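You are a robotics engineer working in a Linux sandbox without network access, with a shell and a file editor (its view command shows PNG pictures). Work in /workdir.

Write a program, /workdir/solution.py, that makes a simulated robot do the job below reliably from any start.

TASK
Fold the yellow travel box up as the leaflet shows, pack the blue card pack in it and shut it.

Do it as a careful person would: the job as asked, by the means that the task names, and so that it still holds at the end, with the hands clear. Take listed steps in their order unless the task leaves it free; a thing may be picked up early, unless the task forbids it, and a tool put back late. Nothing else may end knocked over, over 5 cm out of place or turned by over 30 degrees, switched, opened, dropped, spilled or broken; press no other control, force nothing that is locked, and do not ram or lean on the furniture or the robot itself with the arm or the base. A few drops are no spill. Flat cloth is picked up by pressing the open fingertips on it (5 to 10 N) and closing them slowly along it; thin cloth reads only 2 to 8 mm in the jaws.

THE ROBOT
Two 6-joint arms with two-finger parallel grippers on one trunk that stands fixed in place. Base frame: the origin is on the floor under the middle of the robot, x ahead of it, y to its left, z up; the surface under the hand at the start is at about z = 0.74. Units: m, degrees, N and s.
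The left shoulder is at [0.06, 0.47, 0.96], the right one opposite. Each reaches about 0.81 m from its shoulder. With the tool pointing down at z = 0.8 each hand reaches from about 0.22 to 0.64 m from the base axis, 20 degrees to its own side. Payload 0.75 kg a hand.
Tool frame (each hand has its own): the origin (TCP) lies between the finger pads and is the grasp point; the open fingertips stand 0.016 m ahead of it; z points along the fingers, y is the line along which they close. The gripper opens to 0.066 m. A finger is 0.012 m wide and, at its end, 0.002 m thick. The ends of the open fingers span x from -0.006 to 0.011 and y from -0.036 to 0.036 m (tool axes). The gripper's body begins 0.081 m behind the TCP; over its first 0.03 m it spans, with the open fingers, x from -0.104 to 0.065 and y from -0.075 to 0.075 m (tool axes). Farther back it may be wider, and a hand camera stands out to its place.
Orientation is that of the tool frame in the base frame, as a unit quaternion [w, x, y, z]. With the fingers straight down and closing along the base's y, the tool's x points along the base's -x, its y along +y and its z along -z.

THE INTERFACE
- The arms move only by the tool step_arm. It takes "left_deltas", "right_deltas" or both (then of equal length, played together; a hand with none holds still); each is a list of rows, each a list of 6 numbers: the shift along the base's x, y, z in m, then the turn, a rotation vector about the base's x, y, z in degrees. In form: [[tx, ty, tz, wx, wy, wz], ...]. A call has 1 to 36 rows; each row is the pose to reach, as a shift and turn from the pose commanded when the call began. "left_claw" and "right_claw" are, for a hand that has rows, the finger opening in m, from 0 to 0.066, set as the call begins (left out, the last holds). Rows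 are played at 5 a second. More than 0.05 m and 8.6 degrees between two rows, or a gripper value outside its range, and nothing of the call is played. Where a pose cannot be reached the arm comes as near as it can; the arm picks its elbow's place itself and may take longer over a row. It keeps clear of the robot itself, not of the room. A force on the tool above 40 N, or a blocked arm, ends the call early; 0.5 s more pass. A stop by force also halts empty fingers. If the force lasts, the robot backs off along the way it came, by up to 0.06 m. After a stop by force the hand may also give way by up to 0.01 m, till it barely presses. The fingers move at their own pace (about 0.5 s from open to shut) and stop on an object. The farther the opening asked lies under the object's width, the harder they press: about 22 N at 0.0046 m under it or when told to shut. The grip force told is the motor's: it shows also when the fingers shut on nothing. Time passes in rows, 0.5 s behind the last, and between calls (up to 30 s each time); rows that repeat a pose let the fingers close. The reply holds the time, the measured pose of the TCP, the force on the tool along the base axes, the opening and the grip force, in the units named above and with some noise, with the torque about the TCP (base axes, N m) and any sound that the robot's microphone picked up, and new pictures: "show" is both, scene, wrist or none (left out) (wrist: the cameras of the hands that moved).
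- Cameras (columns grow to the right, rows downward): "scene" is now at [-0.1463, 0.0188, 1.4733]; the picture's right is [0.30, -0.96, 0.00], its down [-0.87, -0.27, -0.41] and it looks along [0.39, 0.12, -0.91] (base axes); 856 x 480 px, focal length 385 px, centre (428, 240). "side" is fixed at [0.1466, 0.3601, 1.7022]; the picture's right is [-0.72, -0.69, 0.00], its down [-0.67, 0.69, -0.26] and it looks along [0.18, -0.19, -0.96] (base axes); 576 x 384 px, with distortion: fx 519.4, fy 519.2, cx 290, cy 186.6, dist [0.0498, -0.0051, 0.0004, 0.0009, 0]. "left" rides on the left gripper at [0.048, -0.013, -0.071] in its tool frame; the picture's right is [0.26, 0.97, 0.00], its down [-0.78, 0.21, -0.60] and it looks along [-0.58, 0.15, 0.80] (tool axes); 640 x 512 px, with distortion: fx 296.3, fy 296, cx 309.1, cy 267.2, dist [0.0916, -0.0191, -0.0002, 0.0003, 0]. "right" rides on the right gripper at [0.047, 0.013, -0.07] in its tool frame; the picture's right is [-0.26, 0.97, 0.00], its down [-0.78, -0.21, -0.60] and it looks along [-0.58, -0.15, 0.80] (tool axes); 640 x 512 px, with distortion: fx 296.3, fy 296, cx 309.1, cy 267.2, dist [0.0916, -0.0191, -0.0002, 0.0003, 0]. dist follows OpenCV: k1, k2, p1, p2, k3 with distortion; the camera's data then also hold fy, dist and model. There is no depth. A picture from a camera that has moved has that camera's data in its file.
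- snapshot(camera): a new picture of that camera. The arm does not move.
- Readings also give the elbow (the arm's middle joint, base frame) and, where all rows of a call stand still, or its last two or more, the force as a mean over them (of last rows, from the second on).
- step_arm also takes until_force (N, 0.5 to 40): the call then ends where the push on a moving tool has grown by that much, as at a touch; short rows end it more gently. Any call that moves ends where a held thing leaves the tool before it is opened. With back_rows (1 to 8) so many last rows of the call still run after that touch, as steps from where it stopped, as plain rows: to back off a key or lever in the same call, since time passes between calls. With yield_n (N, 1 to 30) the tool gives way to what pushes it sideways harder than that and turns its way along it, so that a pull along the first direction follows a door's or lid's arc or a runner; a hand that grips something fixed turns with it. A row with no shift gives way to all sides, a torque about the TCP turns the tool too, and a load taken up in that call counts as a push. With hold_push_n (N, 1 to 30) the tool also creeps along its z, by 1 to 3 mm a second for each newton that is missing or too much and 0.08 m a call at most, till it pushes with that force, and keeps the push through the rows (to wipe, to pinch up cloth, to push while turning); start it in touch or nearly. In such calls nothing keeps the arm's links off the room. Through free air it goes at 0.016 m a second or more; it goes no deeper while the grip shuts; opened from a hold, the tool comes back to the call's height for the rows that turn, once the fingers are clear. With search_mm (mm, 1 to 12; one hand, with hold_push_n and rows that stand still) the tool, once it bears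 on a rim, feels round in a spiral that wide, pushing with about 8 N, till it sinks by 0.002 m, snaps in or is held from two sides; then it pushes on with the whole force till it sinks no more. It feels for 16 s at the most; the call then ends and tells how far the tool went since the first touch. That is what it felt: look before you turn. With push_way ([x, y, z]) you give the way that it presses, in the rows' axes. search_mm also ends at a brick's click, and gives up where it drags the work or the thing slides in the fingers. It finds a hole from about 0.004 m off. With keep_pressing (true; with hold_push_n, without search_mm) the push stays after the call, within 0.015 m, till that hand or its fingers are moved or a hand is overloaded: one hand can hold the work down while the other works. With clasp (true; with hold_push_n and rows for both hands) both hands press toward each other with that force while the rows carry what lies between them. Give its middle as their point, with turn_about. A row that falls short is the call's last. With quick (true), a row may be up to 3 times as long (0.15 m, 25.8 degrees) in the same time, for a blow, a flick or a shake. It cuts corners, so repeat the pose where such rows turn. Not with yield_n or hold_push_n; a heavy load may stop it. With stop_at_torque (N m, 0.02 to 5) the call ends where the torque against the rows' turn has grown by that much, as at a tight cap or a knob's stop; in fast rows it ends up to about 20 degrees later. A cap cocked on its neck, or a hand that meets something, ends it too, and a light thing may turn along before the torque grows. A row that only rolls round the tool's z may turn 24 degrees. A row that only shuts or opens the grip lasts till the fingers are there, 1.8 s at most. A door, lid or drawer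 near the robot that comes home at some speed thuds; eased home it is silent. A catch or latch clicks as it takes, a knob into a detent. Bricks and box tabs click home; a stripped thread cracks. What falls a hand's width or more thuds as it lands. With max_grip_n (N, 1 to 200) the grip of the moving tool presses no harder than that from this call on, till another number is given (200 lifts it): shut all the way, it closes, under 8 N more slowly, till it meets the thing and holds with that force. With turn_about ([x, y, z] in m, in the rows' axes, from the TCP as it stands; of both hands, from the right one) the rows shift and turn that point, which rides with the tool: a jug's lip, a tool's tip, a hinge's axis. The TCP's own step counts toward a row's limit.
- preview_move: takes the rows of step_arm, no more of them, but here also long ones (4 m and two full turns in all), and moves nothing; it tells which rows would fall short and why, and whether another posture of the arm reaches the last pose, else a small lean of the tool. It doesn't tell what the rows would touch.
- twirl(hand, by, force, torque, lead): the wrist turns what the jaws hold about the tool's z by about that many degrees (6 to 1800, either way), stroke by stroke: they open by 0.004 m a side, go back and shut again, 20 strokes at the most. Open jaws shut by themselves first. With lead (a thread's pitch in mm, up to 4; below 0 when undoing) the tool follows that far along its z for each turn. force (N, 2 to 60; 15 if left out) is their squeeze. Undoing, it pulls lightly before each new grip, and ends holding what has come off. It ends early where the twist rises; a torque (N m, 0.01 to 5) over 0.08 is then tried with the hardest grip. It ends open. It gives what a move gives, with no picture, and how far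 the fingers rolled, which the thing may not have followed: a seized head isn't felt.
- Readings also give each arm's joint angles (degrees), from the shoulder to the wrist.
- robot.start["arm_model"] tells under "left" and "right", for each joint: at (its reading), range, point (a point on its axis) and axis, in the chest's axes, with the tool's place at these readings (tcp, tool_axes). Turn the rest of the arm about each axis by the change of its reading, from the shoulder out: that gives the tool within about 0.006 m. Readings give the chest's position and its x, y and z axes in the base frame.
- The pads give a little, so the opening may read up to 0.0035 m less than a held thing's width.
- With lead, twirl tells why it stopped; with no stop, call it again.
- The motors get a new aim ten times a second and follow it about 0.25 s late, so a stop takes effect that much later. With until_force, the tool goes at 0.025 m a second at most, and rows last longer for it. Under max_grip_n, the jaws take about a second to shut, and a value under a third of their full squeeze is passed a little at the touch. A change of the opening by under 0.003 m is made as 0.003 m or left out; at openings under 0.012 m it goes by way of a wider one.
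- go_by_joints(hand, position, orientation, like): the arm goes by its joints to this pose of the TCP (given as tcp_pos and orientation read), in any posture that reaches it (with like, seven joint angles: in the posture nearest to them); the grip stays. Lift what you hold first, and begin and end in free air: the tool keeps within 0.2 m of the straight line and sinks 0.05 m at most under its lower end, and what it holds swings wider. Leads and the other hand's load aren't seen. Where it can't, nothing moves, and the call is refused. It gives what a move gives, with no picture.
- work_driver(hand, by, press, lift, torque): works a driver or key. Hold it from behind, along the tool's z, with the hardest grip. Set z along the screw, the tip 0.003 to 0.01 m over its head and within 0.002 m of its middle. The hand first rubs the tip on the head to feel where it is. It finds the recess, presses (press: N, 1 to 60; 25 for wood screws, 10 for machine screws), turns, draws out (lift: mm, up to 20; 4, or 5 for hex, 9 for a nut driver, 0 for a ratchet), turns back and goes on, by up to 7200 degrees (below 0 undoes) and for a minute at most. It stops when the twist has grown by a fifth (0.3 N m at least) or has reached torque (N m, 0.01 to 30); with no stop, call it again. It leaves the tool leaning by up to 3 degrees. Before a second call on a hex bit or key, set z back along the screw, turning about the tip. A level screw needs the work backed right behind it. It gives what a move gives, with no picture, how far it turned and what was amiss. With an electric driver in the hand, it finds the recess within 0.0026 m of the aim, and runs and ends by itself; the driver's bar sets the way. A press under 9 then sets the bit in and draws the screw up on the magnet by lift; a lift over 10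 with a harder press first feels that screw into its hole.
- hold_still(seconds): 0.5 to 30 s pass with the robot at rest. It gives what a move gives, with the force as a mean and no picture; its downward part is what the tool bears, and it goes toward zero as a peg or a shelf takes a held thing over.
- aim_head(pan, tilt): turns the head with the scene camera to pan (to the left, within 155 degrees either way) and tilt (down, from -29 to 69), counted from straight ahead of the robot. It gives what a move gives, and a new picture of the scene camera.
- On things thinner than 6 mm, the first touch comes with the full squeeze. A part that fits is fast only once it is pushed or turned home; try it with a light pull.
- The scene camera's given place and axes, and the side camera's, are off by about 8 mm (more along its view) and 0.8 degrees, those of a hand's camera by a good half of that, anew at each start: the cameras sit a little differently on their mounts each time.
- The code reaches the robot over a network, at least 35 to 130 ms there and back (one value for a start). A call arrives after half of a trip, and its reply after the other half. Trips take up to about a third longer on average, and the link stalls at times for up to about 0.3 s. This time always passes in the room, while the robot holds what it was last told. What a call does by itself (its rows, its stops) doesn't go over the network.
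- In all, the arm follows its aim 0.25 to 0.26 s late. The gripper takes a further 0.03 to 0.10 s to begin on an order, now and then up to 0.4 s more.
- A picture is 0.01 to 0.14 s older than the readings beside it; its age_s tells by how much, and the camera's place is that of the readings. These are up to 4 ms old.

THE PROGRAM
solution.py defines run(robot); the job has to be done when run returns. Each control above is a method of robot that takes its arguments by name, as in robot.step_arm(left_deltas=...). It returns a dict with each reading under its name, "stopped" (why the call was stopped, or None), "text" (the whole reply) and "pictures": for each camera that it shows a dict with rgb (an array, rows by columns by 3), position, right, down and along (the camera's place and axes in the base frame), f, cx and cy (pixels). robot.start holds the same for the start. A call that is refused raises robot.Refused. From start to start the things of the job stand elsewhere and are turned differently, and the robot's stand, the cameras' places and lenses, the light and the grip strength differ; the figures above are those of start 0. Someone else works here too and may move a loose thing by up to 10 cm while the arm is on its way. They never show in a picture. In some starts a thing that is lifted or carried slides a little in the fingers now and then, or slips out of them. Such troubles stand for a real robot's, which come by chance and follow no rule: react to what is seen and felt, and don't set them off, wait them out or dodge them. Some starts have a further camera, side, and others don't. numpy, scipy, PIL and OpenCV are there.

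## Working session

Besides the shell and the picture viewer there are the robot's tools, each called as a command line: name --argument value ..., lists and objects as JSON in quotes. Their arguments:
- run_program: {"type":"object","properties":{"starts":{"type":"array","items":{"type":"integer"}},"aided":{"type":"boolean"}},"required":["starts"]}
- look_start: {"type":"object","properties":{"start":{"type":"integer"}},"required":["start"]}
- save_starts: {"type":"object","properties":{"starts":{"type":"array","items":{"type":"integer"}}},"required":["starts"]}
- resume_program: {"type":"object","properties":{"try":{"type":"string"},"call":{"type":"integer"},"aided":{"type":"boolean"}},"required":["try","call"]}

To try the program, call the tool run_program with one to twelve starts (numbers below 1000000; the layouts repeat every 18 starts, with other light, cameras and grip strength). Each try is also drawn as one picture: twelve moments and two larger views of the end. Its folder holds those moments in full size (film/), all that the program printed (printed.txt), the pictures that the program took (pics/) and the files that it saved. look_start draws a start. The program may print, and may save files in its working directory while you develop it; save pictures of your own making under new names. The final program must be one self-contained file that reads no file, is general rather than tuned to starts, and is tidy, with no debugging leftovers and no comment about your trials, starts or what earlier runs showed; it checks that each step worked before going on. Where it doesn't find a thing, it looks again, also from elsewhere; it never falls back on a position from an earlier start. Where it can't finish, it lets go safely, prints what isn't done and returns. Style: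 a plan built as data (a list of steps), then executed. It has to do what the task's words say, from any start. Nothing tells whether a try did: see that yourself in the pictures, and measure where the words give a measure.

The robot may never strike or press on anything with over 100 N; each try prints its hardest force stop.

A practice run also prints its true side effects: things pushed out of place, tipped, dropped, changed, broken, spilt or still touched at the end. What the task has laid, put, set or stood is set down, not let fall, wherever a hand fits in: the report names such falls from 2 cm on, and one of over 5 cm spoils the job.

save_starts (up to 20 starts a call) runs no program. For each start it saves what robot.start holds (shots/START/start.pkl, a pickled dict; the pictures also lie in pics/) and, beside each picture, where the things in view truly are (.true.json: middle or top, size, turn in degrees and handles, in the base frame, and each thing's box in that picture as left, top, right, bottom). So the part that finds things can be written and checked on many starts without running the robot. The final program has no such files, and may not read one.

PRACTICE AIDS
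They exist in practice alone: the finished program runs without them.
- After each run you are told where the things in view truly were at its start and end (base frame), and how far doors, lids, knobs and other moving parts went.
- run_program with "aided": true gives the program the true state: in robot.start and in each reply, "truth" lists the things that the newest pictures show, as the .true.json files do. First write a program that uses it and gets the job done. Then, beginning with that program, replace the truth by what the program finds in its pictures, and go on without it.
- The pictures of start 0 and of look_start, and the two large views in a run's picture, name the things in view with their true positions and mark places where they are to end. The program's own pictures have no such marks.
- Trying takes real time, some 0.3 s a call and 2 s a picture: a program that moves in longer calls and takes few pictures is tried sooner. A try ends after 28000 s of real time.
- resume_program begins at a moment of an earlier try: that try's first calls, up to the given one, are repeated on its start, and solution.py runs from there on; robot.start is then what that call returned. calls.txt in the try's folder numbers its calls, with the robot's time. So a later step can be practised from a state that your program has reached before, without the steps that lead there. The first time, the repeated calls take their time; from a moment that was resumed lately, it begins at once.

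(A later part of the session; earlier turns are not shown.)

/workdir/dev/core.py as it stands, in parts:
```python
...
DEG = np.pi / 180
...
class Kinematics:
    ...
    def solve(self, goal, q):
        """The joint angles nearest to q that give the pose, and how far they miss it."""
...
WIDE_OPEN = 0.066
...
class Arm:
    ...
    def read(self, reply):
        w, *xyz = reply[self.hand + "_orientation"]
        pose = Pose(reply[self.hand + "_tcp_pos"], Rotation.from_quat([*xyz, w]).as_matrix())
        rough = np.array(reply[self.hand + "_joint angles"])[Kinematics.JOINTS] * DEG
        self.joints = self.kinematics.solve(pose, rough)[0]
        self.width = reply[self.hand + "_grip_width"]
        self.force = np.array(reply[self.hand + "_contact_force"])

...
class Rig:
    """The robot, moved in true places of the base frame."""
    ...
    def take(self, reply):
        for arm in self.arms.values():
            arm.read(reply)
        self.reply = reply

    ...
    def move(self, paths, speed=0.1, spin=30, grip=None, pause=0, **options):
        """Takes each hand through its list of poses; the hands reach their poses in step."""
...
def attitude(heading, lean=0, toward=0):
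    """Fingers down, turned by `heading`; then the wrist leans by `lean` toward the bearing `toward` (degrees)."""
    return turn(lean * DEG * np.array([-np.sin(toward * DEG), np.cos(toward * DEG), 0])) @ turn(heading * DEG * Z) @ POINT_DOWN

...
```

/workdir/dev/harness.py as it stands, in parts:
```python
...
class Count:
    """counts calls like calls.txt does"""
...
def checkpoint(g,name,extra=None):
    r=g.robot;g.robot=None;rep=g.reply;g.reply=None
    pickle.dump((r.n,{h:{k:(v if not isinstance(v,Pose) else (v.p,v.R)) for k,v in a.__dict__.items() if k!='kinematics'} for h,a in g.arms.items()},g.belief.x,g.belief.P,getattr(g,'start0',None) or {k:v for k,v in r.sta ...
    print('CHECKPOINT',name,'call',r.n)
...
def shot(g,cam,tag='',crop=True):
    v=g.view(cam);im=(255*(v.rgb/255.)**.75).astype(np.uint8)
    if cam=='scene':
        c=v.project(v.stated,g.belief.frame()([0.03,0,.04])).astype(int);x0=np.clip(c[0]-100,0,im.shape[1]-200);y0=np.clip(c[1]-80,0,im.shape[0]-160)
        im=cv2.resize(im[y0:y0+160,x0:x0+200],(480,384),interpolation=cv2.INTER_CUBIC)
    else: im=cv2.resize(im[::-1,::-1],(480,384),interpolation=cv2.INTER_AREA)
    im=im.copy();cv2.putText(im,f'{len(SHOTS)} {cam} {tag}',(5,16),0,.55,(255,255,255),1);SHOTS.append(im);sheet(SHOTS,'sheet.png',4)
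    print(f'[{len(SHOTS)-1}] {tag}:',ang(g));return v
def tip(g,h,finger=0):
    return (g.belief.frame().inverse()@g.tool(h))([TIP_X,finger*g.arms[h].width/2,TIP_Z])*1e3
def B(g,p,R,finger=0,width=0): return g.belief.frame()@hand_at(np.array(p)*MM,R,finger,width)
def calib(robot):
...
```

```bash
cd /workdir && cat src/30_vision.py
```

```text
# ---------------------------------------------------------------- seeing

class View:
    """One picture with its lens, and the readings of the arms when it was taken."""

    def __init__(self, camera, picture, joints, widths):
        self.camera, self.joints, self.widths = camera, joints, widths
        self.rgb = picture["rgb"]
        self.focal = np.array([picture["f"], picture.get("fy", picture["f"])])
        self.centre = np.array([picture["cx"], picture["cy"]])
        self.dist = np.array(picture.get("dist", np.zeros(5)), float)
        axes = np.array([picture["right"], picture["down"], picture["along"]]).T
        self.stated = Pose(picture["position"], turn(rotvec(axes)))
        smooth = cv2.GaussianBlur(self.rgb.astype(np.float32), (0, 0), 0.7)
        red, green, blue = np.moveaxis(smooth, -1, 0)
        self.bright = smooth.max(-1)
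        self.light = np.log(red + green + 20)
        self.yellow = (green - blue) / (green + blue + 10)
        self.blue = (blue - red) / (blue + red + 10)

    def project(self, pose, points):
        local = pose.inverse()(points)
        flat = local[..., :2] / np.maximum(local[..., 2:], 1e-3)
        square = np.minimum((flat ** 2).sum(-1, keepdims=True), 3)
        return flat * (1 + self.dist[0] * square + self.dist[1] * square ** 2) * self.focal + self.centre

    def rays(self, pose, pixels):
        bent = (np.asarray(pixels) - self.centre) / self.focal
        flat = bent
        for _ in range(5):
            square = np.minimum((flat ** 2).sum(-1, keepdims=True), 3)
            flat = bent / (1 + self.dist[0] * square + self.dist[1] * square ** 2)
        return unit(np.concatenate([flat, np.ones_like(flat[..., :1])], -1) @ pose.R.T)

    def inside(self, pixels, margin=3):
        return ((pixels > margin) & (pixels < np.array(self.rgb.shape[1::-1]) - 1 - margin)).all(-1)

    def across(self, pose, points, tangents):
        """Where lines show: pixels, the picture's normals, and the pixels that they move per metre."""
        pixels = self.project(pose, points)
        slopes = np.stack([self.project(pose, points + 1e-5 * axis) - pixels for axis in (X, Y, Z)], -1) / 1e-5
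        along = np.einsum("nij,nj->ni", slopes, tangents)
        normals = unit(along[:, ::-1] * [1, -1] + 1e-9)
        return pixels, normals, np.einsum("ni,nij->nj", normals, slopes)


def sample(image, pixels):
    return map_coordinates(image, [pixels[..., 1], pixels[..., 0]], order=1, mode="nearest")


def find_steps(profiles, reach, usable=True):
    """The strongest fall in each profile (half-pixel samples, centred): its offset in pixels and its size."""
    falls = (profiles[:, :-6] - profiles[:, 6:]) * usable
    offsets = (np.arange(falls.shape[1]) - (falls.shape[1] - 1) / 2) / 2
    best = (falls * (np.abs(offsets) <= reach[:, None]) / (1 + (offsets / reach[:, None]) ** 2 / 2)).argmax(1)
    rows = np.arange(len(best))
    window = profiles[rows[:, None], best[:, None] + np.arange(7)]
    share = np.clip((window - window[:, -1:]) / (window[:, :1] - window[:, -1:] + 1e-9), 0, 1)
    return offsets[best] + (share.sum(1) - 3.5) / 2, falls[rows, best]


def blocked(hulls, origin, rays):
    """Which rays meet one of the convex bodies, each given by its planes."""
    hit = np.zeros(rays.shape[:-1], bool)
    for planes in hulls:
        room, speed = -(planes[:, :3] @ origin + planes[:, 3]), rays @ planes[:, :3].T
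        length = room / np.where(np.abs(speed) < 1e-9, 1e-9, speed)
        enter = np.where(speed < 0, length, 0).max(-1)
        hit |= (enter < np.where(speed >= 0, length, np.inf).min(-1)) & (enter > 0)
    return hit


def hull(corners, margin):
    return ConvexHull(corners).equations - [0, 0, 0, margin]


class Belief:
    """What is known of the box and of the robot's own errors, kept as an extended Kalman filter."""
    OFFSETS = {"left": slice(0, 6), "right": slice(6, 12)}
    MOUNT = {"left": slice(12, 18), "right": slice(18, 24), "scene": slice(24, 30)}
    BOX = slice(30, 36)
    ANGLES = slice(36, 36 + len(CREASES))
    SLOP = slice(ANGLES.stop, ANGLES.stop + 6)

    def __init__(self, kinematics):
        self.kinematics = kinematics
        self.x = np.zeros(self.SLOP.stop)
        self.x[self.BOX][2] = TABLE_Z + CARD / 2
        spread = np.zeros_like(self.x)
        for hand in HANDS:
            spread[self.OFFSETS[hand]] = np.array([1, 1, 1, 2.5, 2.5, 2.5]) * DEG
            spread[self.MOUNT[hand]] = [5 * MM] * 3 + [0.4 * DEG] * 3
        spread[self.MOUNT["scene"]] = [8 * MM, 8 * MM, 12 * MM] + [0.8 * DEG] * 3
        spread[self.BOX] = [0, 0, 1 * MM, 0, 0, 0]
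        self.P = np.diag(spread ** 2 + 1e-12)

    def frame(self):
        x = self.x[self.BOX]
        return Pose(x[:3], turn([x[3], x[4], 0]) @ turn(x[5] * Z))

    def angles(self):
        return dict(zip(CREASES, self.x[self.ANGLES]))

    def poses(self):
        return fold(self.frame(), self.angles())

    def angle(self, name):
        """A crease's angle and its uncertainty, in degrees."""
        k = self.ANGLES.start + CREASES.index(name)
        return self.x[k] / DEG, np.sqrt(self.P[k, k]) / DEG

    def forget(self, k, value, spread):
        self.x[k] = value
        self.P[k, :] = self.P[:, k] = 0
        self.P[k, k] = spread ** 2 + 1e-12

    def expect(self, name, degrees, spread):
        self.forget(self.ANGLES.start + CREASES.index(name), degrees * DEG, spread * DEG)

    def place(self, x, y, yaw, spread, turned):
        for k, value, doubt in ((0, x, spread), (1, y, spread), (5, yaw, turned)):
            self.forget(self.BOX.start + k, value, doubt)

    def doubt(self, spread, turned):
        """The box may have slid and turned by so much."""
        for k, doubt in ((0, spread), (1, spread), (5, turned)):
            self.P[self.BOX.start + k, self.BOX.start + k] += doubt ** 2

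    def tool(self, hand, joints):
        return self.kinematics[hand].pose(joints + self.x[self.OFFSETS[hand]])

    def camera(self, view):
        """The camera's true pose, and the screw (spin, shift at the origin) by which each state moves it."""
        screws, pose = np.zeros((len(self.x), 6)), view.stated
        if view.camera in HANDS:
            arm, joints = self.kinematics[view.camera], view.joints[view.camera]
            tool, axes, points = arm.forward(joints + self.x[self.OFFSETS[view.camera]])
            pose = tool @ arm.pose(joints).inverse() @ pose
            screws[self.OFFSETS[view.camera]] = np.hstack([axes, np.cross(points, axes)])
        for part in (self.MOUNT[view.camera], self.SLOP):
            pose = pose @ Pose(self.x[part][:3], turn(self.x[part][3:]))
            screws[part] = np.block([[np.zeros((3, 3)), pose.R.T], [pose.R.T, np.cross(pose.p, pose.R.T)]])
        return pose, screws

    def robot_hulls(self, view):
        hulls = []
        for hand in HANDS:
            joints = view.joints[hand] + self.x[self.OFFSETS[hand]]
            tool, _, points = self.kinematics[hand].forward(joints)
            parts = gripper_parts(view.widths[hand])
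            if hand == view.camera:
                hulls += [hull(tool(part), 1 * MM) for part in parts[:4]]
                continue
            hulls += [hull(tool(part), 5 * MM) for part in parts]
            cube = block((-40, 40), (-40, 40), (-40, 40))
            hulls += [hull(np.vstack([cube + points[a], cube + points[b]]), 0) for a, b in ((1, 2), (2, 4))]
        if view.camera == "scene":
            hulls.append(hull(block((-300, 175), (-620, 620), (815, 835)), 3 * MM))
        return hulls

    def search(self, view, pixels, normals, J, P, scale):
        """Pixels along each normal, as far out as the edge may lie."""
        spread = np.sqrt(np.maximum(((J @ P) * J).sum(1), 0))
        reach = np.clip(scale * spread + 2, 2, 40)
        span = np.ceil(reach.max()) + 2
        return pixels[:, None] + normals[:, None] * np.arange(-span, span + 0.1, 0.5)[:, None], reach

    def box_edges(self, view, P, scale):
        """How far the box's edges show from where they are expected, and how that hangs on the state."""
        camera, screws = self.camera(view)
        poses = self.poses()
        R = np.array([poses[name].R for name in NAMES])[BLANK.panel]
        origins = np.array([poses[name].p for name in NAMES])[BLANK.panel]
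        points = np.einsum("nij,nj->ni", R, BLANK.point) + origins
        outward, up = np.einsum("nij,nj->ni", R, BLANK.normal), R[:, :, 2]
        sight = unit(camera.p - points)
        facing, edge_on = (sight * up).sum(1), (sight * outward).sum(1)
        points = points + up * (-np.sign(facing * edge_on) * CARD / 2 * ~BLANK.hinged)[:, None]
        pixels, normals, pull = view.across(camera, points, np.cross(up, outward))
        flip = np.sign((pull * outward).sum(1))[:, None]
        normals, pull = normals * flip, pull * flip
        keep = np.flatnonzero(view.inside(pixels, 6) & (camera.inverse()(points)[:, 2] > 0.03))
        rays = view.rays(camera, pixels[keep, None] + normals[keep, None] * np.array([-4, -2.5, 2.5, 4])[:, None])
        label, reach = BLANK.cast(poses, camera.p, rays)
        own = BLANK.panel[keep, None]
        far = np.linalg.norm(points[keep] - camera.p, axis=1)
        clear = (label[:, :2] == own).all(1) & (label[:, 2] == label[:, 3]) & (label[:, 2] != own[:, 0])
        clear &= ~blocked(self.robot_hulls(view), camera.p, rays[:, [0, 3]]).any(1)
        bare = label[:, 2] < 0
        behind = np.array([poses[name].R[:, 2] for name in NAMES])[label[:, 2]]
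        creased = BLANK.hinged[keep] & (np.abs((behind * up[keep]).sum(1)) < 0.85)
        clear &= bare | creased | (~BLANK.hinged[keep] & (reach[:, 2] > far + 6 * MM))
        keep, bare = keep[clear], bare[clear]
        if not len(keep):
            return np.zeros((0, len(self.x))), np.zeros(0), np.zeros(0), keep, pixels[keep]
        points, pixels, normals, pull = points[keep], pixels[keep], normals[keep], pull[keep]

        J = -np.hstack([np.cross(points, pull), pull]) @ screws.T
        J[:, self.BOX] = np.hstack([pull, np.cross(points - poses["floor"].p, pull)])
        for k, name in enumerate(CREASES):
            moved = np.isin(BLANK.panel[keep], [j for j, other in enumerate(NAMES) if name in carried_by(other)])
            axis, pivot = poses[name].R @ PANELS[name].axis, poses[name](PANELS[name].pivot)
            J[:, self.ANGLES.start + k] = moved * (np.cross(axis, points - pivot) * pull).sum(1)

        line, reach = self.search(view, pixels, normals, J, P, scale)
        yellow, light, bright = (sample(image, line) for image in (view.yellow, view.light, view.bright))
        seen = view.inside(line, 1)
        card = seen[:, :-6] & seen[:, 6:] & (yellow[:, :-6] > 0.3)
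        miss, fall = find_steps(yellow, reach, card & (bright[:, 6:] > 25))
        found = fall > 0.13
        if not bare.all():
            both = card & (yellow[:, 6:] > 0.3)
            darker, down = find_steps(light, reach, both)
            lighter, rise = find_steps(-light, reach, both)
            miss = np.where(bare, miss, np.where(down > rise, darker, lighter))
            found = np.where(bare, found, np.maximum(down, rise) > 0.07)
        noise = np.where(bare, 1.0, 2.0)
        return J[found], miss[found], noise[found], keep[found], (pixels + normals * miss[:, None])[found]

    def finger_edges(self, view, P, scale):
        """The same for the outline of the camera's own open fingers."""
        camera, screws = self.camera(view)
        tool = self.tool(view.camera, view.joints[view.camera])
        width, lines = view.widths[view.camera], []
        for sign in (1, -1):
            ends = [[finger_corner(back, side, face, sign, width) for back in (1 * MM, 36 * MM)]
                    for side, face in ((-1, 0), (1, 1))]
            ends.append([finger_corner(0, side, 0, sign, width) for side in (-1, 1)])
            middle = finger_corner(20 * MM, 1, 0, sign, width)
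            for (a, b), count in zip(ends, (18, 18, 8)):
                lines += [(a + share * (b - a), b - a, middle) for share in np.linspace(0.1, 0.9, count)]
        points, tangents, middles = np.moveaxis(np.array(lines), 1, 0)
        points = tool(points)
        pixels, normals, pull = view.across(camera, points, unit(tangents) @ tool.R.T)
        flip = np.sign(((pixels - view.project(camera, tool(middles))) * normals).sum(1))[:, None]
        normals, pull = normals * flip, pull * flip
        J = np.zeros((len(points), len(self.x)))
        mount = self.MOUNT[view.camera]
        J[:, mount] = -np.hstack([np.cross(points, pull), pull]) @ screws[mount].T
        line, reach = self.search(view, pixels, normals, J, P, scale)
        bright = sample(view.bright, line)
        miss, rise = find_steps(-bright, reach, bright[:, :-6] < 90)
        found = rise > 22
        return (J[found], miss[found], np.full(found.sum(), 0.7), np.flatnonzero(found),
                (pixels + normals * miss[:, None])[found])

    def fit(self, view, edges):
        """Takes in one picture. Returns which of the edge points were found where they are now expected."""
        slop = [0.6 * MM] * 3 + [0.15 * DEG] * 3 if view.camera in HANDS else [0.1 * MM] * 3 + [0.01 * DEG] * 3
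        for k, spread in zip(range(self.SLOP.start, self.SLOP.stop), slop):
            self.forget(k, 0, spread)
        start, prior = self.x.copy(), self.P
        P = prior
        for narrow in (1, 0.6, 0.35, 0.2, 0.1, 0.03, 0, 0):
            J, miss, noise, which, pixels = edges(view, narrow ** 2 * prior + P * (narrow < 1), 2.5)
            target = miss + J @ (self.x - start)
            width = noise + narrow * np.sqrt(np.maximum(((J @ prior) * J).sum(1), 0))
            left = miss
            for _ in range(6):
                weight = 1 / (1 + (left / width) ** 2) ** 2 / (8 * noise ** 2)
                P = np.linalg.solve(np.eye(len(start)) + prior @ J.T @ (J * weight[:, None]), prior)
                step = P @ J.T @ (weight * target)
                left = target - J @ step
                width = np.maximum(noise, 0.8 * width)
            self.x = start + step
        self.P = (P + P.T) / 2
        agree = np.abs(left) < 1.5 * noise
        view.matched = pixels[agree]
        return which[agree]


def table_map(view, pose, height, cell):
    """The picture's pixel for each cell of a level grid, and the grid."""
    xs, ys = np.meshgrid(np.arange(-0.1, 1.0, cell), np.arange(-0.7, 0.8, cell), indexing="ij")
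    grid = np.stack([xs, ys, np.full_like(xs, height)], -1)
    pixels = view.project(pose, grid)
    return pixels, grid, view.inside(pixels) & (pose.inverse()(grid)[..., 2] > 0.05)


def find_blank(belief, view):
    """The flat blank's place and heading, and how well its shape fits there (up to 1)."""
    cell = 4 * MM
    pixels, grid, seen = table_map(view, belief.camera(view)[0], TABLE_Z, cell)
    bright = sample(view.bright, pixels)
    lit = seen & (bright > 0.45 * np.percentile(bright[seen], 90))
    evidence = (lit * np.clip((sample(view.yellow, pixels) - 0.33) / 0.08, -1, 1)).astype(np.float32)
    near = np.stack(np.meshgrid(*[np.arange(-72, 73) * cell] * 2, indexing="ij"), -1)
    best = (-np.inf,)
    for yaw in np.arange(-180, 180, 3) * DEG:
        shape = (BLANK.label(near @ turn(yaw * Z)[:2, :2]) >= 0).astype(np.float32)
        rim = cv2.dilate(shape, np.ones((9, 9))) - shape
        score = cv2.filter2D(evidence, -1, shape - rim, borderType=cv2.BORDER_CONSTANT) / (shape + rim).sum()
        at = np.unravel_index(score.argmax(), score.shape)
        best = max(best, (score[at], *grid[at][:2], yaw))
    return best
```

```bash
cd /workdir && cat src/40_motion.py dev/harness.py dev/e4.py dev/build.py
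```

```text
# ---------------------------------------------------------------- moving

POINT_DOWN = np.diag([-1.0, 1, -1])


class Arm:
    """Keeps one arm's commanded joints, and leads them by their friction and sag."""
    FRICTION = np.array([0.28, 0.55, 0.5, 0.15, 0.12, 0.15]) * DEG
    SAG_PER_NM = np.array([0, 0.155, 0.22, 0.4, 0.4, 0]) * DEG

    def __init__(self, start, hand):
        self.hand, self.kinematics = hand, Kinematics(start, hand)
        self.read(start)
        self.aim, self.command = self.joints, self.kinematics.pose(self.joints)
        self.bias = np.array([0.08, 0, 0, 0, -0.2, 0]) * DEG
        self.lead = np.zeros(6)

    def read(self, reply):
        w, *xyz = reply[self.hand + "_orientation"]
        pose = Pose(reply[self.hand + "_tcp_pos"], Rotation.from_quat([*xyz, w]).as_matrix())
        rough = np.array(reply[self.hand + "_joint angles"])[Kinematics.JOINTS] * DEG
        self.joints = self.kinematics.solve(pose, rough)[0]
        self.width = reply[self.hand + "_grip_width"]
        self.force = np.array(reply[self.hand + "_contact_force"])

    def commands(self, path):
        """The poses to command so that the joints pass through the given angles."""
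        poses = []
        for q in path:
            self.lead = np.clip(self.lead + (q - self.aim) / (0.15 * DEG), -1, 1)
            self.aim = q
            sag = self.SAG_PER_NM * self.kinematics.gravity(q) + self.bias
            poses.append(self.kinematics.pose(q - sag + self.FRICTION * self.lead))
        return poses


class Rig:
    """The robot, moved in true places of the base frame."""

    def __init__(self, robot):
        self.robot = robot
        self.arms = {hand: Arm(robot.start, hand) for hand in HANDS}
        self.belief = Belief({hand: arm.kinematics for hand, arm in self.arms.items()})

    def take(self, reply):
        for arm in self.arms.values():
            arm.read(reply)
        self.reply = reply

    def tool(self, hand):
        """Where the hand is."""
        return self.belief.tool(hand, self.arms[hand].joints)

    def aim(self, hand):
        """Where the hand was last sent."""
        return self.belief.tool(hand, self.arms[hand].aim)

    def view(self, camera, reply=None):
        reply = reply or self.robot.snapshot(camera=camera)
        return View(camera, reply["pictures"][camera], {hand: arm.joints for hand, arm in self.arms.items()},
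                    {hand: arm.width for hand, arm in self.arms.items()})

    def jump(self, hand, pose):
        """Goes by the joints to a pose as read, after which the commanded pose is known exactly."""
        arm = self.arms[hand]
        *xyz, w = Rotation.from_matrix(pose.R).as_quat()
        self.take(self.robot.go_by_joints(hand=hand, position=pose.p.tolist(), orientation=[float(v) for v in (w, *xyz)]))
        arm.aim, arm.command = arm.joints, pose

    def move(self, paths, speed=0.1, spin=30, grip=None, pause=0, **options):
        """Takes each hand through its list of poses; the hands reach their poses in step."""
        count = max(len(path) for path in paths.values())
        legs = {hand: [self.aim(hand), *path, *[path[-1]] * (count - len(path))] for hand, path in paths.items()}
        times = [0]
        for k in range(count):
            gaps = np.array([leg[k].gap(leg[k + 1]) for leg in legs.values()]).max(0)
            times.append(times[-1] + max(gaps[0] / speed, gaps[1] / (spin * DEG), 1e-3))
        marks = np.interp(np.linspace(0, times[-1], int(np.ceil(5 * times[-1])) + 1)[1:], times, range(count + 1))
        commands = {}
        for hand, leg in legs.items():
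            arm, offsets, path = self.arms[hand], self.belief.x[Belief.OFFSETS[hand]], []
            q = arm.aim + offsets
            for mark in marks:
                k = min(int(mark), count - 1)
                q, miss = arm.kinematics.solve(leg[k].toward(leg[k + 1], mark - k), q)
                if miss > 4 * MM:
                    raise Failed(f"the {hand} hand cannot reach {leg[k + 1].p.round(3)}")
                path.append(q - offsets)
            commands[hand] = arm.commands(path + path[-1:] * pause)
        self.play(commands, {hand + "_claw": float(width) for hand, width in (grip or {}).items()} | options)

    def play(self, commands, options):
        total = len(next(iter(commands.values())))
        for first in range(0, total, 36):
            rows = {}
            for hand, poses in commands.items():
                arm, part = self.arms[hand], poses[first:first + 36]
                rows[hand + "_deltas"] = [[*(pose.p - arm.command.p).tolist(),
                                           *(rotvec(pose.R @ arm.command.R.T) / DEG).tolist()] for pose in part]
                arm.command = part[-1]
            self.take(self.robot.step_arm(**rows, **options))
            if self.reply["stopped"]:
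                raise Failed("a move was stopped: " + str(self.reply["stopped"]))

    def settle(self, hand, pose, within=1 * MM):
        """Brings a hand that is free, and nearly there, onto a pose."""
        arm = self.arms[hand]
        for _ in range(4):
            if np.linalg.norm(self.tool(hand).p - pose.p) < within:
                break
            arm.bias += 0.5 * np.clip(arm.joints - arm.aim, -0.5 * DEG, 0.5 * DEG)
            arm.aim = arm.joints
            self.move({hand: [pose]})


def hand_at(point, R, finger=0, width=0):
    """The tool's pose that puts a fingertip (finger +1 or -1; 0: between both) at a point."""
    return Pose(np.asarray(point) - R @ [TIP_X, finger * width / 2, TIP_Z], R)


def attitude(heading, lean=0, toward=0):
    """Fingers down, turned by `heading`; then the wrist leans by `lean` toward the bearing `toward` (degrees)."""
    return turn(lean * DEG * np.array([-np.sin(toward * DEG), np.cos(toward * DEG), 0])) @ turn(heading * DEG * Z) @ POINT_DOWN
# ---- development harness
import pickle,os,time,glob
np.set_printoptions(precision=2,suppress=True,linewidth=170)
def overlay(belief,view,gamma=.75):
    im=(255*(view.rgb/255.)**gamma).astype(np.uint8).copy();cam=belief.camera(view)[0];poses=belief.poses()
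    P=np.array([poses[NAMES[k]](p) for k,p in zip(BLANK.panel,BLANK.point)]);px=view.project(cam,P)
    ok=view.inside(px)&(cam.inverse()(P)[:,2]>.02);lab,reach=BLANK.cast(poses,cam.p,unit(P-cam.p));ok&=reach>np.linalg.norm(P-cam.p,axis=1)-.004
    for q in px[ok]: im[int(q[1]+.5),int(q[0]+.5)]=(255,0,0)
    for q in getattr(view,'matched',[]):
        if view.inside(q): im[int(q[1]+.5),int(q[0]+.5)]=(0,0,255)
    return im
def sheet(ims,fn,cols=3):
    h=max(i.shape[0] for i in ims);w=max(i.shape[1] for i in ims);W=np.zeros((h*((len(ims)+cols-1)//cols),w*cols,3),np.uint8)
    for k,i in enumerate(ims): W[k//cols*h:k//cols*h+i.shape[0],k%cols*w:k%cols*w+i.shape[1]]=i
    cv2.imwrite(fn,W[...,::-1])
class Count:
    """counts calls like calls.txt does"""
    def __init__(s,robot,n=0): s._r=robot;s.n=n;s.start=robot.start;s.truth={}
    def __getattr__(s,k):
        f=getattr(s._r,k)
        def call(**kw):
            s.n+=1;r=f(**kw)
            if r.get('pictures'): s.truth={t['name'].replace('yellow travel box ','').replace(' wall','').replace(' lid',''):t for t in r.get('truth',[])}
            for key,val in r.items():
                if 'sound' in key or 'hear' in key: print('  SOUND',s.n,key,val)
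            return r
        return call
def ang(g,names=None):
    T=g.robot.truth;b=T.get('yellow travel box')
    short=lambda n:''.join(w[0] for w in n.split()) if ' ' in n else n
    return (f"box {b['centre']} {b['yaw']+90:.0f} t{b['tilt']} " if b else '')+' '.join(f"{short(n)}={t['now']:.0f}" for n,t in sorted(T.items()) if 'now' in t and (abs(t['now'])>=.5 if names is None else n in names))
def checkpoint(g,name,extra=None):
    r=g.robot;g.robot=None;rep=g.reply;g.reply=None
    pickle.dump((r.n,{h:{k:(v if not isinstance(v,Pose) else (v.p,v.R)) for k,v in a.__dict__.items() if k!='kinematics'} for h,a in g.arms.items()},g.belief.x,g.belief.P,getattr(g,'start0',None) or {k:v for k,v in r.start.items() if k!='pictures'},extra),open(f'ck_{name}.pkl','wb'));g.robot=r;g.reply=rep
    print('CHECKPOINT',name,'call',r.n)
def restore(robot,path):
    n,arms,x,P,st,extra=pickle.load(open(path,'rb'))
    c=Count(robot,n);c.start=st;g=Rig(c);g.start0=st;g.belief.x,g.belief.P=x,P
    for h,d in arms.items():
        for k,v in d.items(): setattr(g.arms[h],k,Pose(*v) if isinstance(v,tuple) else v)
    g.reply=robot.start;g.extra=extra
    return g
SHOTS=[]
def shot(g,cam,tag='',crop=True):
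    v=g.view(cam);im=(255*(v.rgb/255.)**.75).astype(np.uint8)
    if cam=='scene':
        c=v.project(v.stated,g.belief.frame()([0.03,0,.04])).astype(int);x0=np.clip(c[0]-100,0,im.shape[1]-200);y0=np.clip(c[1]-80,0,im.shape[0]-160)
        im=cv2.resize(im[y0:y0+160,x0:x0+200],(480,384),interpolation=cv2.INTER_CUBIC)
    else: im=cv2.resize(im[::-1,::-1],(480,384),interpolation=cv2.INTER_AREA)
    im=im.copy();cv2.putText(im,f'{len(SHOTS)} {cam} {tag}',(5,16),0,.55,(255,255,255),1);SHOTS.append(im);sheet(SHOTS,'sheet.png',4)
    print(f'[{len(SHOTS)-1}] {tag}:',ang(g));return v
def tip(g,h,finger=0):
    return (g.belief.frame().inverse()@g.tool(h))([TIP_X,finger*g.arms[h].width/2,TIP_Z])*1e3
def B(g,p,R,finger=0,width=0): return g.belief.frame()@hand_at(np.array(p)*MM,R,finger,width)
def calib(robot):
    g=Rig(Count(robot));b=g.belief
    for h in HANDS: g.jump(h,Pose([.33,.3*SIDE[h],1.0],attitude(-30*SIDE[h])))
    g.take(g.robot.aim_head(pan=5,tilt=55));v=g.view('scene',g.reply)
    sc,x,y,yaw=find_blank(b,v);b.place(x,y,yaw,20*MM,2*DEG);b.fit(v,b.box_edges)
    for h in HANDS:
        s=SIDE[h]
        for k,(p,R) in enumerate([((0,60*s,130),attitude(-20*s,10,120*s)),((-20,110*s,70),attitude(-90*s,30,100*s)),((30,120*s,60),attitude(0,35,90*s))]):
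            g.move({h:[B(g,p,R)]},speed=.2,spin=40,show='wrist');v=g.view(h,g.reply)
            if k==0: b.fit(v,b.finger_edges)
            n=b.fit(v,b.box_edges)
        g.move({h:[B(g,(0,220*s,120),attitude(-40*s,30,90*s))]},speed=.2,spin=40)
    return g
def run(robot):
    g=calib(robot);W=WIDE_OPEN
    Rh=attitude(90,30,-90)
    g.move({'right':[B(g,(0,-20,40),Rh),B(g,(0,-20,8),Rh)]});print('above',tip(g,'right'))
    g.move({'right':[B(g,(0,-20,-9),Rh)]},speed=.03,pause=2);print('press',tip(g,'right',1),tip(g,'right',-1),g.arms['right'].force)
    checkpoint(g,'held')
    R=attitude(0,52,90);L=lambda p,R=R:B(g,p,R,1,W)
    g.move({'left':[L((0,200,40)),L((0,200,6))]});print('above',tip(g,'left',1))
    g.move({'left':[L((0,200,-5))]},speed=.03,pause=1);print('touch',tip(g,'left',1),g.arms['left'].force)
    shot(g,'left','touch')
    for v in(188,183,176):
        g.move({'left':[L((0,v,-5))]},speed=.02);print(v,tip(g,'left',1),g.arms['left'].force);shot(g,'left',f'v{v}')
    for a in(10,30,60):
        r=176-90.6
        g.move({'left':[L((0,90.6+r*np.cos(a*DEG),r*np.sin(a*DEG)))]},speed=.03);print(a,tip(g,'left',1));shot(g,'scene',f'a{a}')
    g.move({'left':[L((0,220,70))]});shot(g,'scene','off')
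    print(g.reply['text'][-500:])
import sys,glob
s=''.join(open(f).read() for f in sorted(glob.glob('/workdir/src/*.py')))
open('/workdir/dev/core.py','w').write(s+'\n'+open('/workdir/dev/harness.py').read())
if len(sys.argv)>1: s+='\n'+open('/workdir/dev/harness.py').read()+'\n'+open(sys.argv[1]).read()
open('/workdir/solution.py','w').write(s)
compile(s,'solution.py','exec')
```

View /workdir/start0/pics/000_scene.png

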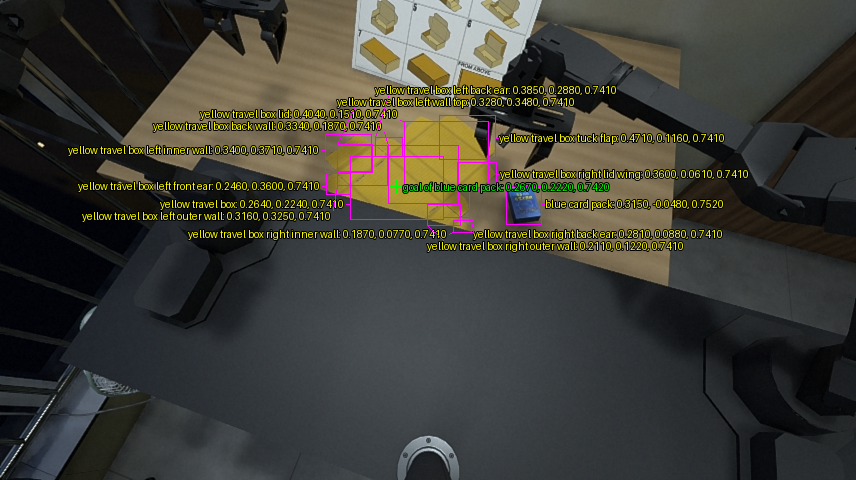

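```bash
cd /workdir && ls pics runs/006_start9 runs/006_start9/film && cat runs/006_start9/printed.txt | tail -40; python3 - <<'E'
import json,glob
for s in range(18):
    f=glob.glob(f'shots/{s}/**/*scene*.true.json',recursive=True)[0]
    T=json.load(open(f))
    T=T if isinstance(T,list) else T.get('things',T)
    d={t['name']:t for t in T}
    b=d.get('yellow travel box');p=d.get('blue card pack')
    print(s,b and (b['centre'],round(b['yaw']+90)),p and (p['centre'],p['yaw']),[ (n,t.get('centre')) for n,t in d.items() if 'box' not in n and 'pack' not in n])
E
```

```text
pics:
all0.png
all1.png
t.png
t2.png

runs/006_start9:
calls.txt
ck_held.pkl
film
film.png
pics
printed.txt
sheet.png
solution.py

runs/006_start9/film:
00_0s.png
01_4s.png
02_10s.png
03_15s.png
04_23s.png
05_28s.png
06_35s.png
07_39s.png
08_40s.png
09_43s.png
10_44s.png
11_45s.png
above [  1.21 -20.01   9.64]
press [-28.34 -14.83   4.04] [ 37.56 -15.03   4.74] [-2.9 -8.1 14.5]
CHECKPOINT held call 13
above [  1.19 206.66  55.03]
touch [  1.95 207.11  51.93] [ 0.9 -0.2  1.4]
[0] touch: box [0.286, 0.018, 0.741] 17 t0 
188 [  2.07 197.44  54.25] [-1.1  2.3  0.2]
[1] v188: box [0.286, 0.018, 0.741] 17 t0 
183 [  1.81 192.16  54.76] [-1.4  1.7  0.7]
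[2] v183: box [0.286, 0.018, 0.741] 17 t0 
176 [  1.9  184.76  55.37] [-0.7  0.8  0.9]
[3] v176: box [0.286, 0.018, 0.741] 17 t0 
10 [ -3.64 189.26  70.05]
[4] a10: box [0.286, 0.018, 0.741] 17 t0 
30 [ -1.09 175.11  97.86]
[5] a30: box [0.286, 0.018, 0.741] 17 t0 
60 [ -2.97 147.37 126.64]
[6] a60: box [0.286, 0.018, 0.741] 17 t0 
[7] off: box [0.286, 0.018, 0.741] 17 t0 
0.0095, 0.7555]
right_orientation: [-0.137, 0.789, -0.558, -0.217]
right_contact_force: [-1.8, -5.2, 13.4]
right_moment: [-0.21, 0.45, 0.08]
right_grip_width: 0.0659
right_gripper_force: 0.0
right_joint angles: [54.0, 42.2, 0.0, 93.2, 44.8, 36.9, -90.4]
right_elbow: [0.204, -0.271, 1.1419]
left joints allow a turn about the tool's z of: [150.0, -200.0]
chest position: [-0.0, -0.0002, 0.9598]
chest axes: [[1.0, 0.0, 0.0001], [0.0, 1.0, 0.0001], [-0.0001, -0.0001, 1.0]]
head pan, tilt: [4.9, 55.1]
0 ([0.264, 0.224, 0.741], -27) ([0.315, -0.048, 0.752], -65.0) []
1 ([0.344, 0.161, 0.741], 6) ([0.366, -0.159, 0.752], -93.0) []
2 ([0.379, 0.239, 0.741], 32) ([0.422, -0.052, 0.752], -74.0) []
3 ([0.32, 0.227, 0.741], 2) ([0.326, -0.077, 0.752], -121.0) []
4 ([0.338, 0.138, 0.741], -25) ([0.384, -0.179, 0.752], -95.0) []
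5 ([0.252, 0.172, 0.741], -34) ([0.324, -0.128, 0.752], -71.0) []
6 ([0.353, 0.141, 0.741], 39) ([0.401, -0.103, 0.752], -70.0) []
7 ([0.233, 0.184, 0.741], -6) ([0.325, -0.046, 0.752], -80.0) []
8 ([0.328, 0.211, 0.741], 36) ([0.323, -0.13, 0.752], -105.0) []
9 ([0.285, 0.012, 0.741], 17) ([0.357, -0.223, 0.752], -120.0) []
10 ([0.398, 0.168, 0.741], 14) ([0.419, -0.208, 0.752], -86.0) []
11 ([0.426, 0.14, 0.741], 38) ([0.419, -0.144, 0.752], -61.0) []
12 ([0.367, 0.253, 0.741], 6) ([0.419, -0.06, 0.752], -89.0) []
13 ([0.368, 0.112, 0.741], -19) ([0.396, -0.156, 0.752], -81.0) []
14 ([0.298, 0.186, 0.741], 39) ([0.374, -0.108, 0.752], -60.0) []
15 ([0.299, 0.077, 0.741], 20) ([0.332, -0.166, 0.752], -111.0) []
16 ([0.331, 0.125, 0.741], 5) ([0.399, -0.17, 0.752], -113.0) []
17 ([0.309, 0.116, 0.741], -24) ([0.376, -0.179, 0.752], -62.0) []
```

View /workdir/runs/006_start9/film.png

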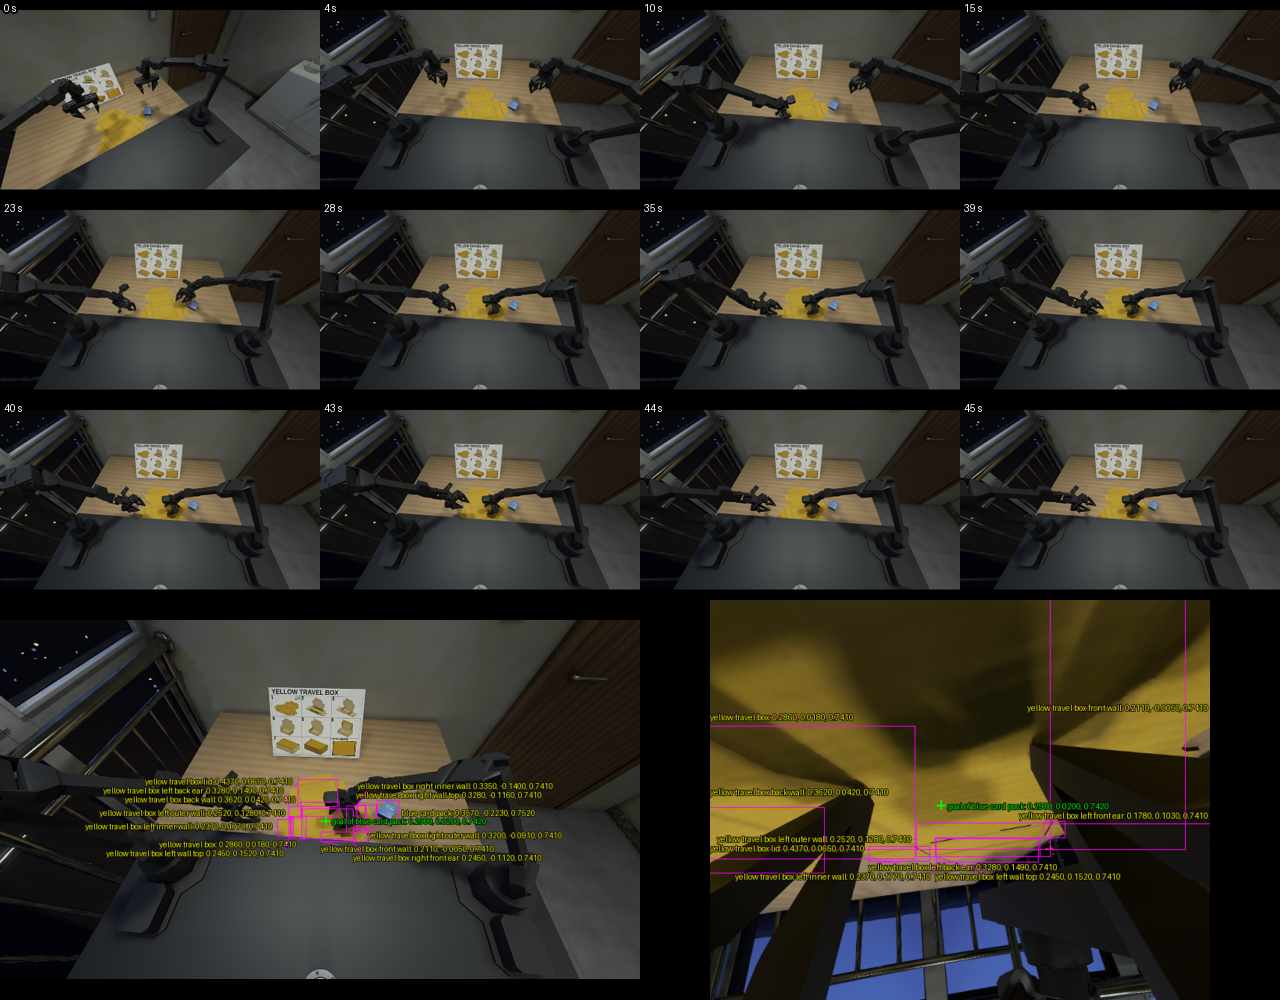

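```bash
cd /workdir && cat runs/006_start9/calls.txt | cut -c1-400 | tail -22
```

```text
9 19.7 s step_arm
10 22.9 s step_arm
11 24.9 s step_arm
12 28.1 s step_arm
13 29.7 s step_arm
14 32.0 s step_arm
15 33.0 s step_arm
16 33.1 s snapshot
17 34.5 s step_arm
18 34.6 s snapshot
19 35.7 s step_arm
20 35.8 s snapshot
21 36.9 s step_arm
22 36.9 s snapshot
23 38.4 s step_arm
24 38.5 s snapshot
25 40.2 s step_arm
26 40.3 s snapshot
27 42.6 s step_arm
28 42.7 s snapshot
29 44.4 s step_arm
30 44.5 s snapshot
```

```bash
cd /workdir && python3 - <<'E'
s=open('dev/harness.py').read()
s=s.replace("""            s.n+=1;r=f(**kw)
""","""            s.n+=1;r=f(**kw)
            if 'left_tcp_pos' in r and getattr(s,'g',None):
                s.g.take(r);LOG.append((s.n,k,{h:(a.kinematics.solve(a.command,a.joints)[0],a.joints,a.force,np.array(r[h+'_moment']),a.aim) for h,a in s.g.arms.items()}));pickle.dump(LOG,open('log.pkl','wb'))
            for key,val in r.items():
                if key not in s.start and key not in('pictures','truth','stopped','text') and 'allow' not in key and 'sound' not in key: print('  KEY',s.n,key,val)
""")
s=s.replace("class Count:","LOG=[]\nclass Count:")
s=s.replace("g=Rig(c);g.start0=st;","g=Rig(c);c.g=g;g.start0=st;")
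s=s.replace("g=Rig(Count(robot));b=g.belief","g=Rig(Count(robot));g.robot.g=g;b=g.belief")
s=s.replace("r=g.robot;g.robot=None;","r=g.robot;g.robot=None;")
open('dev/harness.py','w').write(s)
E
cat > dev/e5.py <<'E'
def run(robot):
    g=calib(robot);W=WIDE_OPEN
    Rh=attitude(90,30,-90)
    g.move({'right':[B(g,(0,-30,40),Rh),B(g,(0,-30,8),Rh)]});print('above',tip(g,'right'))
    g.move({'right':[B(g,(0,-33,-9),Rh)]},speed=.03,pause=2);print('press',tip(g,'right',1),tip(g,'right',-1),g.arms['right'].force)
    checkpoint(g,'held')
    R=attitude(0,52,90);L=lambda p,R=R:B(g,p,R,1,W)
    g.move({'left':[L((0,200,40)),L((0,200,6))]});print('above',tip(g,'left',1))
    g.move({'left':[L((0,200,-5))]},speed=.03,pause=1);print('touch',tip(g,'left',1),g.arms['left'].force)
    shot(g,'left','touch')
    for v in(188,183,176):
        g.move({'left':[L((0,v,-5))]},speed=.02);print(v,tip(g,'left',1),g.arms['left'].force);shot(g,'left',f'v{v}')
    for a in(10,30,60):
        r=176-90.6
        g.move({'left':[L((0,90.6+r*np.cos(a*DEG),r*np.sin(a*DEG)))]},speed=.03);print(a,tip(g,'left',1));shot(g,'scene',f'a{a}')
    g.move({'left':[L((0,220,70))]});shot(g,'scene','off')
E
python3 dev/build.py dev/e5.py
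```

```text
(no output)
```

run_program --starts '[13]' --aided true

```text
start 13: the program ran to its end; ended at 44 s after 30 calls; force stops 0; side effects: travel box is still touched; picture: runs/007_start13/film.png
truly, at the start (base frame, m): yellow travel box middle [0.368, 0.112, 0.741], turned -109.0 degrees; blue card pack middle [0.396, -0.156, 0.752], turned -81.0 degrees; yellow travel box inside top [0.371, 0.111, 0.742], turned -109.0 degrees; yellow travel box left outer wall middle [0.405, 0.22, 0.741], turned to -0.0 degrees (shut 90.0, open 0.0); yellow travel box left front ear middle [0.331, 0.244, 0.741], turned to -0.0 degrees (shut 90.0, open 0.0); yellow travel box left wall top middle [0.414, 0.245, 0.741], turned to 0.0 degrees (shut 90.0, open 0.0); yellow travel box left inner wall middle [0.422, 0.269, 0.741], turned to 0.0 degrees (shut 90.0, open 0.0); yellow travel box front wall middle [0.293, 0.138, 0.741], turned to 0.0 degrees (shut 90.0, open 0.0); yellow travel box left back ear middle [0.478, 0.193, 0.741], turned to 0.0 degrees (shut 90.0, open 0.0); yellow travel box back wall middle [0.443, 0.086, 0.741], turned to -0.0 degrees (shut 90.0, open 0.0); yellow travel box left lid wing middle [0.552, 0.154, 0.741], turned to 0.0 degrees (shut 90.0, open 0.0); yellow travel box right front ear middle [0.257, 0.032, 0.741], turned to -0.0 degrees (shut 90.0, open 0.0); yellow travel box right outer wall middle [0.33, 0.004, 0.741], turned to 0.0 degrees (shut 90.0, open 0.0); yellow travel box right inner wall middle [0.313, -0.044, 0.741], turned to 0.0 degrees (shut 90.0, open 0.0); yellow travel box lid middle [0.517, 0.06, 0.741], turned to -0.0 degrees (shut 90.0, open 0.0); yellow travel box right wall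 top middle [0.321, -0.02, 0.741], turned to 0.0 degrees (shut 90.0, open 0.0)
truly, at the end (base frame, m): yellow travel box middle [0.369, 0.114, 0.741], turned -109.0 degrees; blue card pack middle [0.396, -0.156, 0.752], turned -81.0 degrees; yellow travel box inside top [0.373, 0.113, 0.742], turned -109.0 degrees; yellow travel box right outer wall middle [0.331, 0.006, 0.741], turned to 0.0 degrees (shut 90.0, open 0.0); yellow travel box front wall middle [0.295, 0.141, 0.741], turned to 0.1 degrees (shut 90.0, open 0.0); yellow travel box back wall middle [0.444, 0.088, 0.741], turned to 0.0 degrees (shut 90.0, open 0.0); yellow travel box right wall top middle [0.322, -0.018, 0.741], turned to -0.0 degrees (shut 90.0, open 0.0); yellow travel box left inner wall middle [0.424, 0.269, 0.749], turned to 4.4 degrees (shut 90.0, open 0.0); yellow travel box right front ear middle [0.258, 0.034, 0.741], turned to 0.0 degrees (shut 90.0, open 0.0); yellow travel box right back ear middle [0.405, -0.018, 0.741], turned to 0.0 degrees (shut 90.0, open 0.0); yellow travel box left wall top middle [0.416, 0.247, 0.742], turned to 13.6 degrees (shut 90.0, open 0.0); yellow travel box right inner wall middle [0.314, -0.042, 0.741], turned to -0.0 degrees (shut 90.0, open 0.0); yellow travel box left outer wall middle [0.407, 0.222, 0.741], turned to 0.2 degrees (shut 90.0, open 0.0); yellow travel box lid middle [0.518, 0.062, 0.741], turned to -0.0 degrees (shut 90.0, open 0.0); yellow travel box left front ear middle [0.333, 0.247, 0.741], turned to -0.0 degrees (shut 90.0, open 0.0); yellow travel box left back ear middle [0.48, 0.195, 0.741], turned to 0.0 degrees (shut 90.0, open 0.0)
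truly, parts that move: yellow travel box left outer wall turns from 90 (shut) to 0 (open) degrees: -0 at the start, -0 to 4.8 on the way, 0.2 at the end; yellow travel box left front ear turns from 90 (shut) to 0 (open) degrees: -0 at the start, -0 to -0 on the way, -0 at the end; yellow travel box left wall top turns from 90 (shut) to 0 (open) degrees: 0 at the start, 0 to 25 on the way, 13.6 at the end; yellow travel box left inner wall turns from 90 (shut) to 0 (open) degrees: 0 at the start, 0 to 20.1 on the way, 4.4 at the end; yellow travel box front wall turns from 90 (shut) to 0 (open) degrees: 0 at the start, 0 to 0.1 on the way, 0.1 at the end; yellow travel box left back ear turns from 90 (shut) to 0 (open) degrees: 0 at the start, 0 to 0 on the way, 0 at the end; yellow travel box back wall turns from 90 (shut) to 0 (open) degrees: -0 at the start, -0 to -0 on the way, 0 at the end; yellow travel box left lid wing turns from 90 (shut) to 0 (open) degrees: 0 at the start, 0 to 0 on the way, 0 at the end
above [ -0.2  -30.18  11.89]
  KEY 13 left_mean force [1.47, -0.44, -0.66]
  KEY 13 right_mean force [-2.32, -3.33, 9.55]
press [-33.39 -28.52   1.87] [ 32.61 -28.42   2.17] [-2.5 -3.5 10.2]
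CHECKPOINT held call 13
above [ -0.19 198.65   9.73]
touch [  0.25 199.19   0.81] [-7.2  2.3 10.7]
  KEY 16 taken 
[0] touch: box [0.369, 0.114, 0.741] -19 t0 
188 [  0.24 199.37   0.7 ] [-1.9  7.8  8.2]
  KEY 18 taken 
[1] v188: box [0.369, 0.114, 0.741] -19 t0 
183 [  3.36 196.85   0.83] [3.  6.7 5.8]
  KEY 20 taken 
[2] v183: box [0.369, 0.114, 0.741] -19 t0 
176 [  5.02 189.46   0.91] [3.3 4.7 3. ]
  KEY 22 taken 
[3] v176: box [0.369, 0.114, 0.741] -19 t0 
10 [  2.02 187.65  13.13]
  KEY 24 taken 
[4] a10: box [0.369, 0.114, 0.741] -19 t0 li=7 lo=1 lt=7
30 [  1.9  171.63  42.05]
  KEY 26 taken 
[5] a30: box [0.369, 0.114, 0.741] -19 t0 li=20 lo=5 lt=25
60 [ -0.47 134.23  72.15]
  KEY 28 taken 
[6] a60: box [0.369, 0.114, 0.741] -19 t0 li=4 lt=14
  KEY 30 taken 
[7] off: box [0.369, 0.114, 0.741] -19 t0 li=4 lt=14
```

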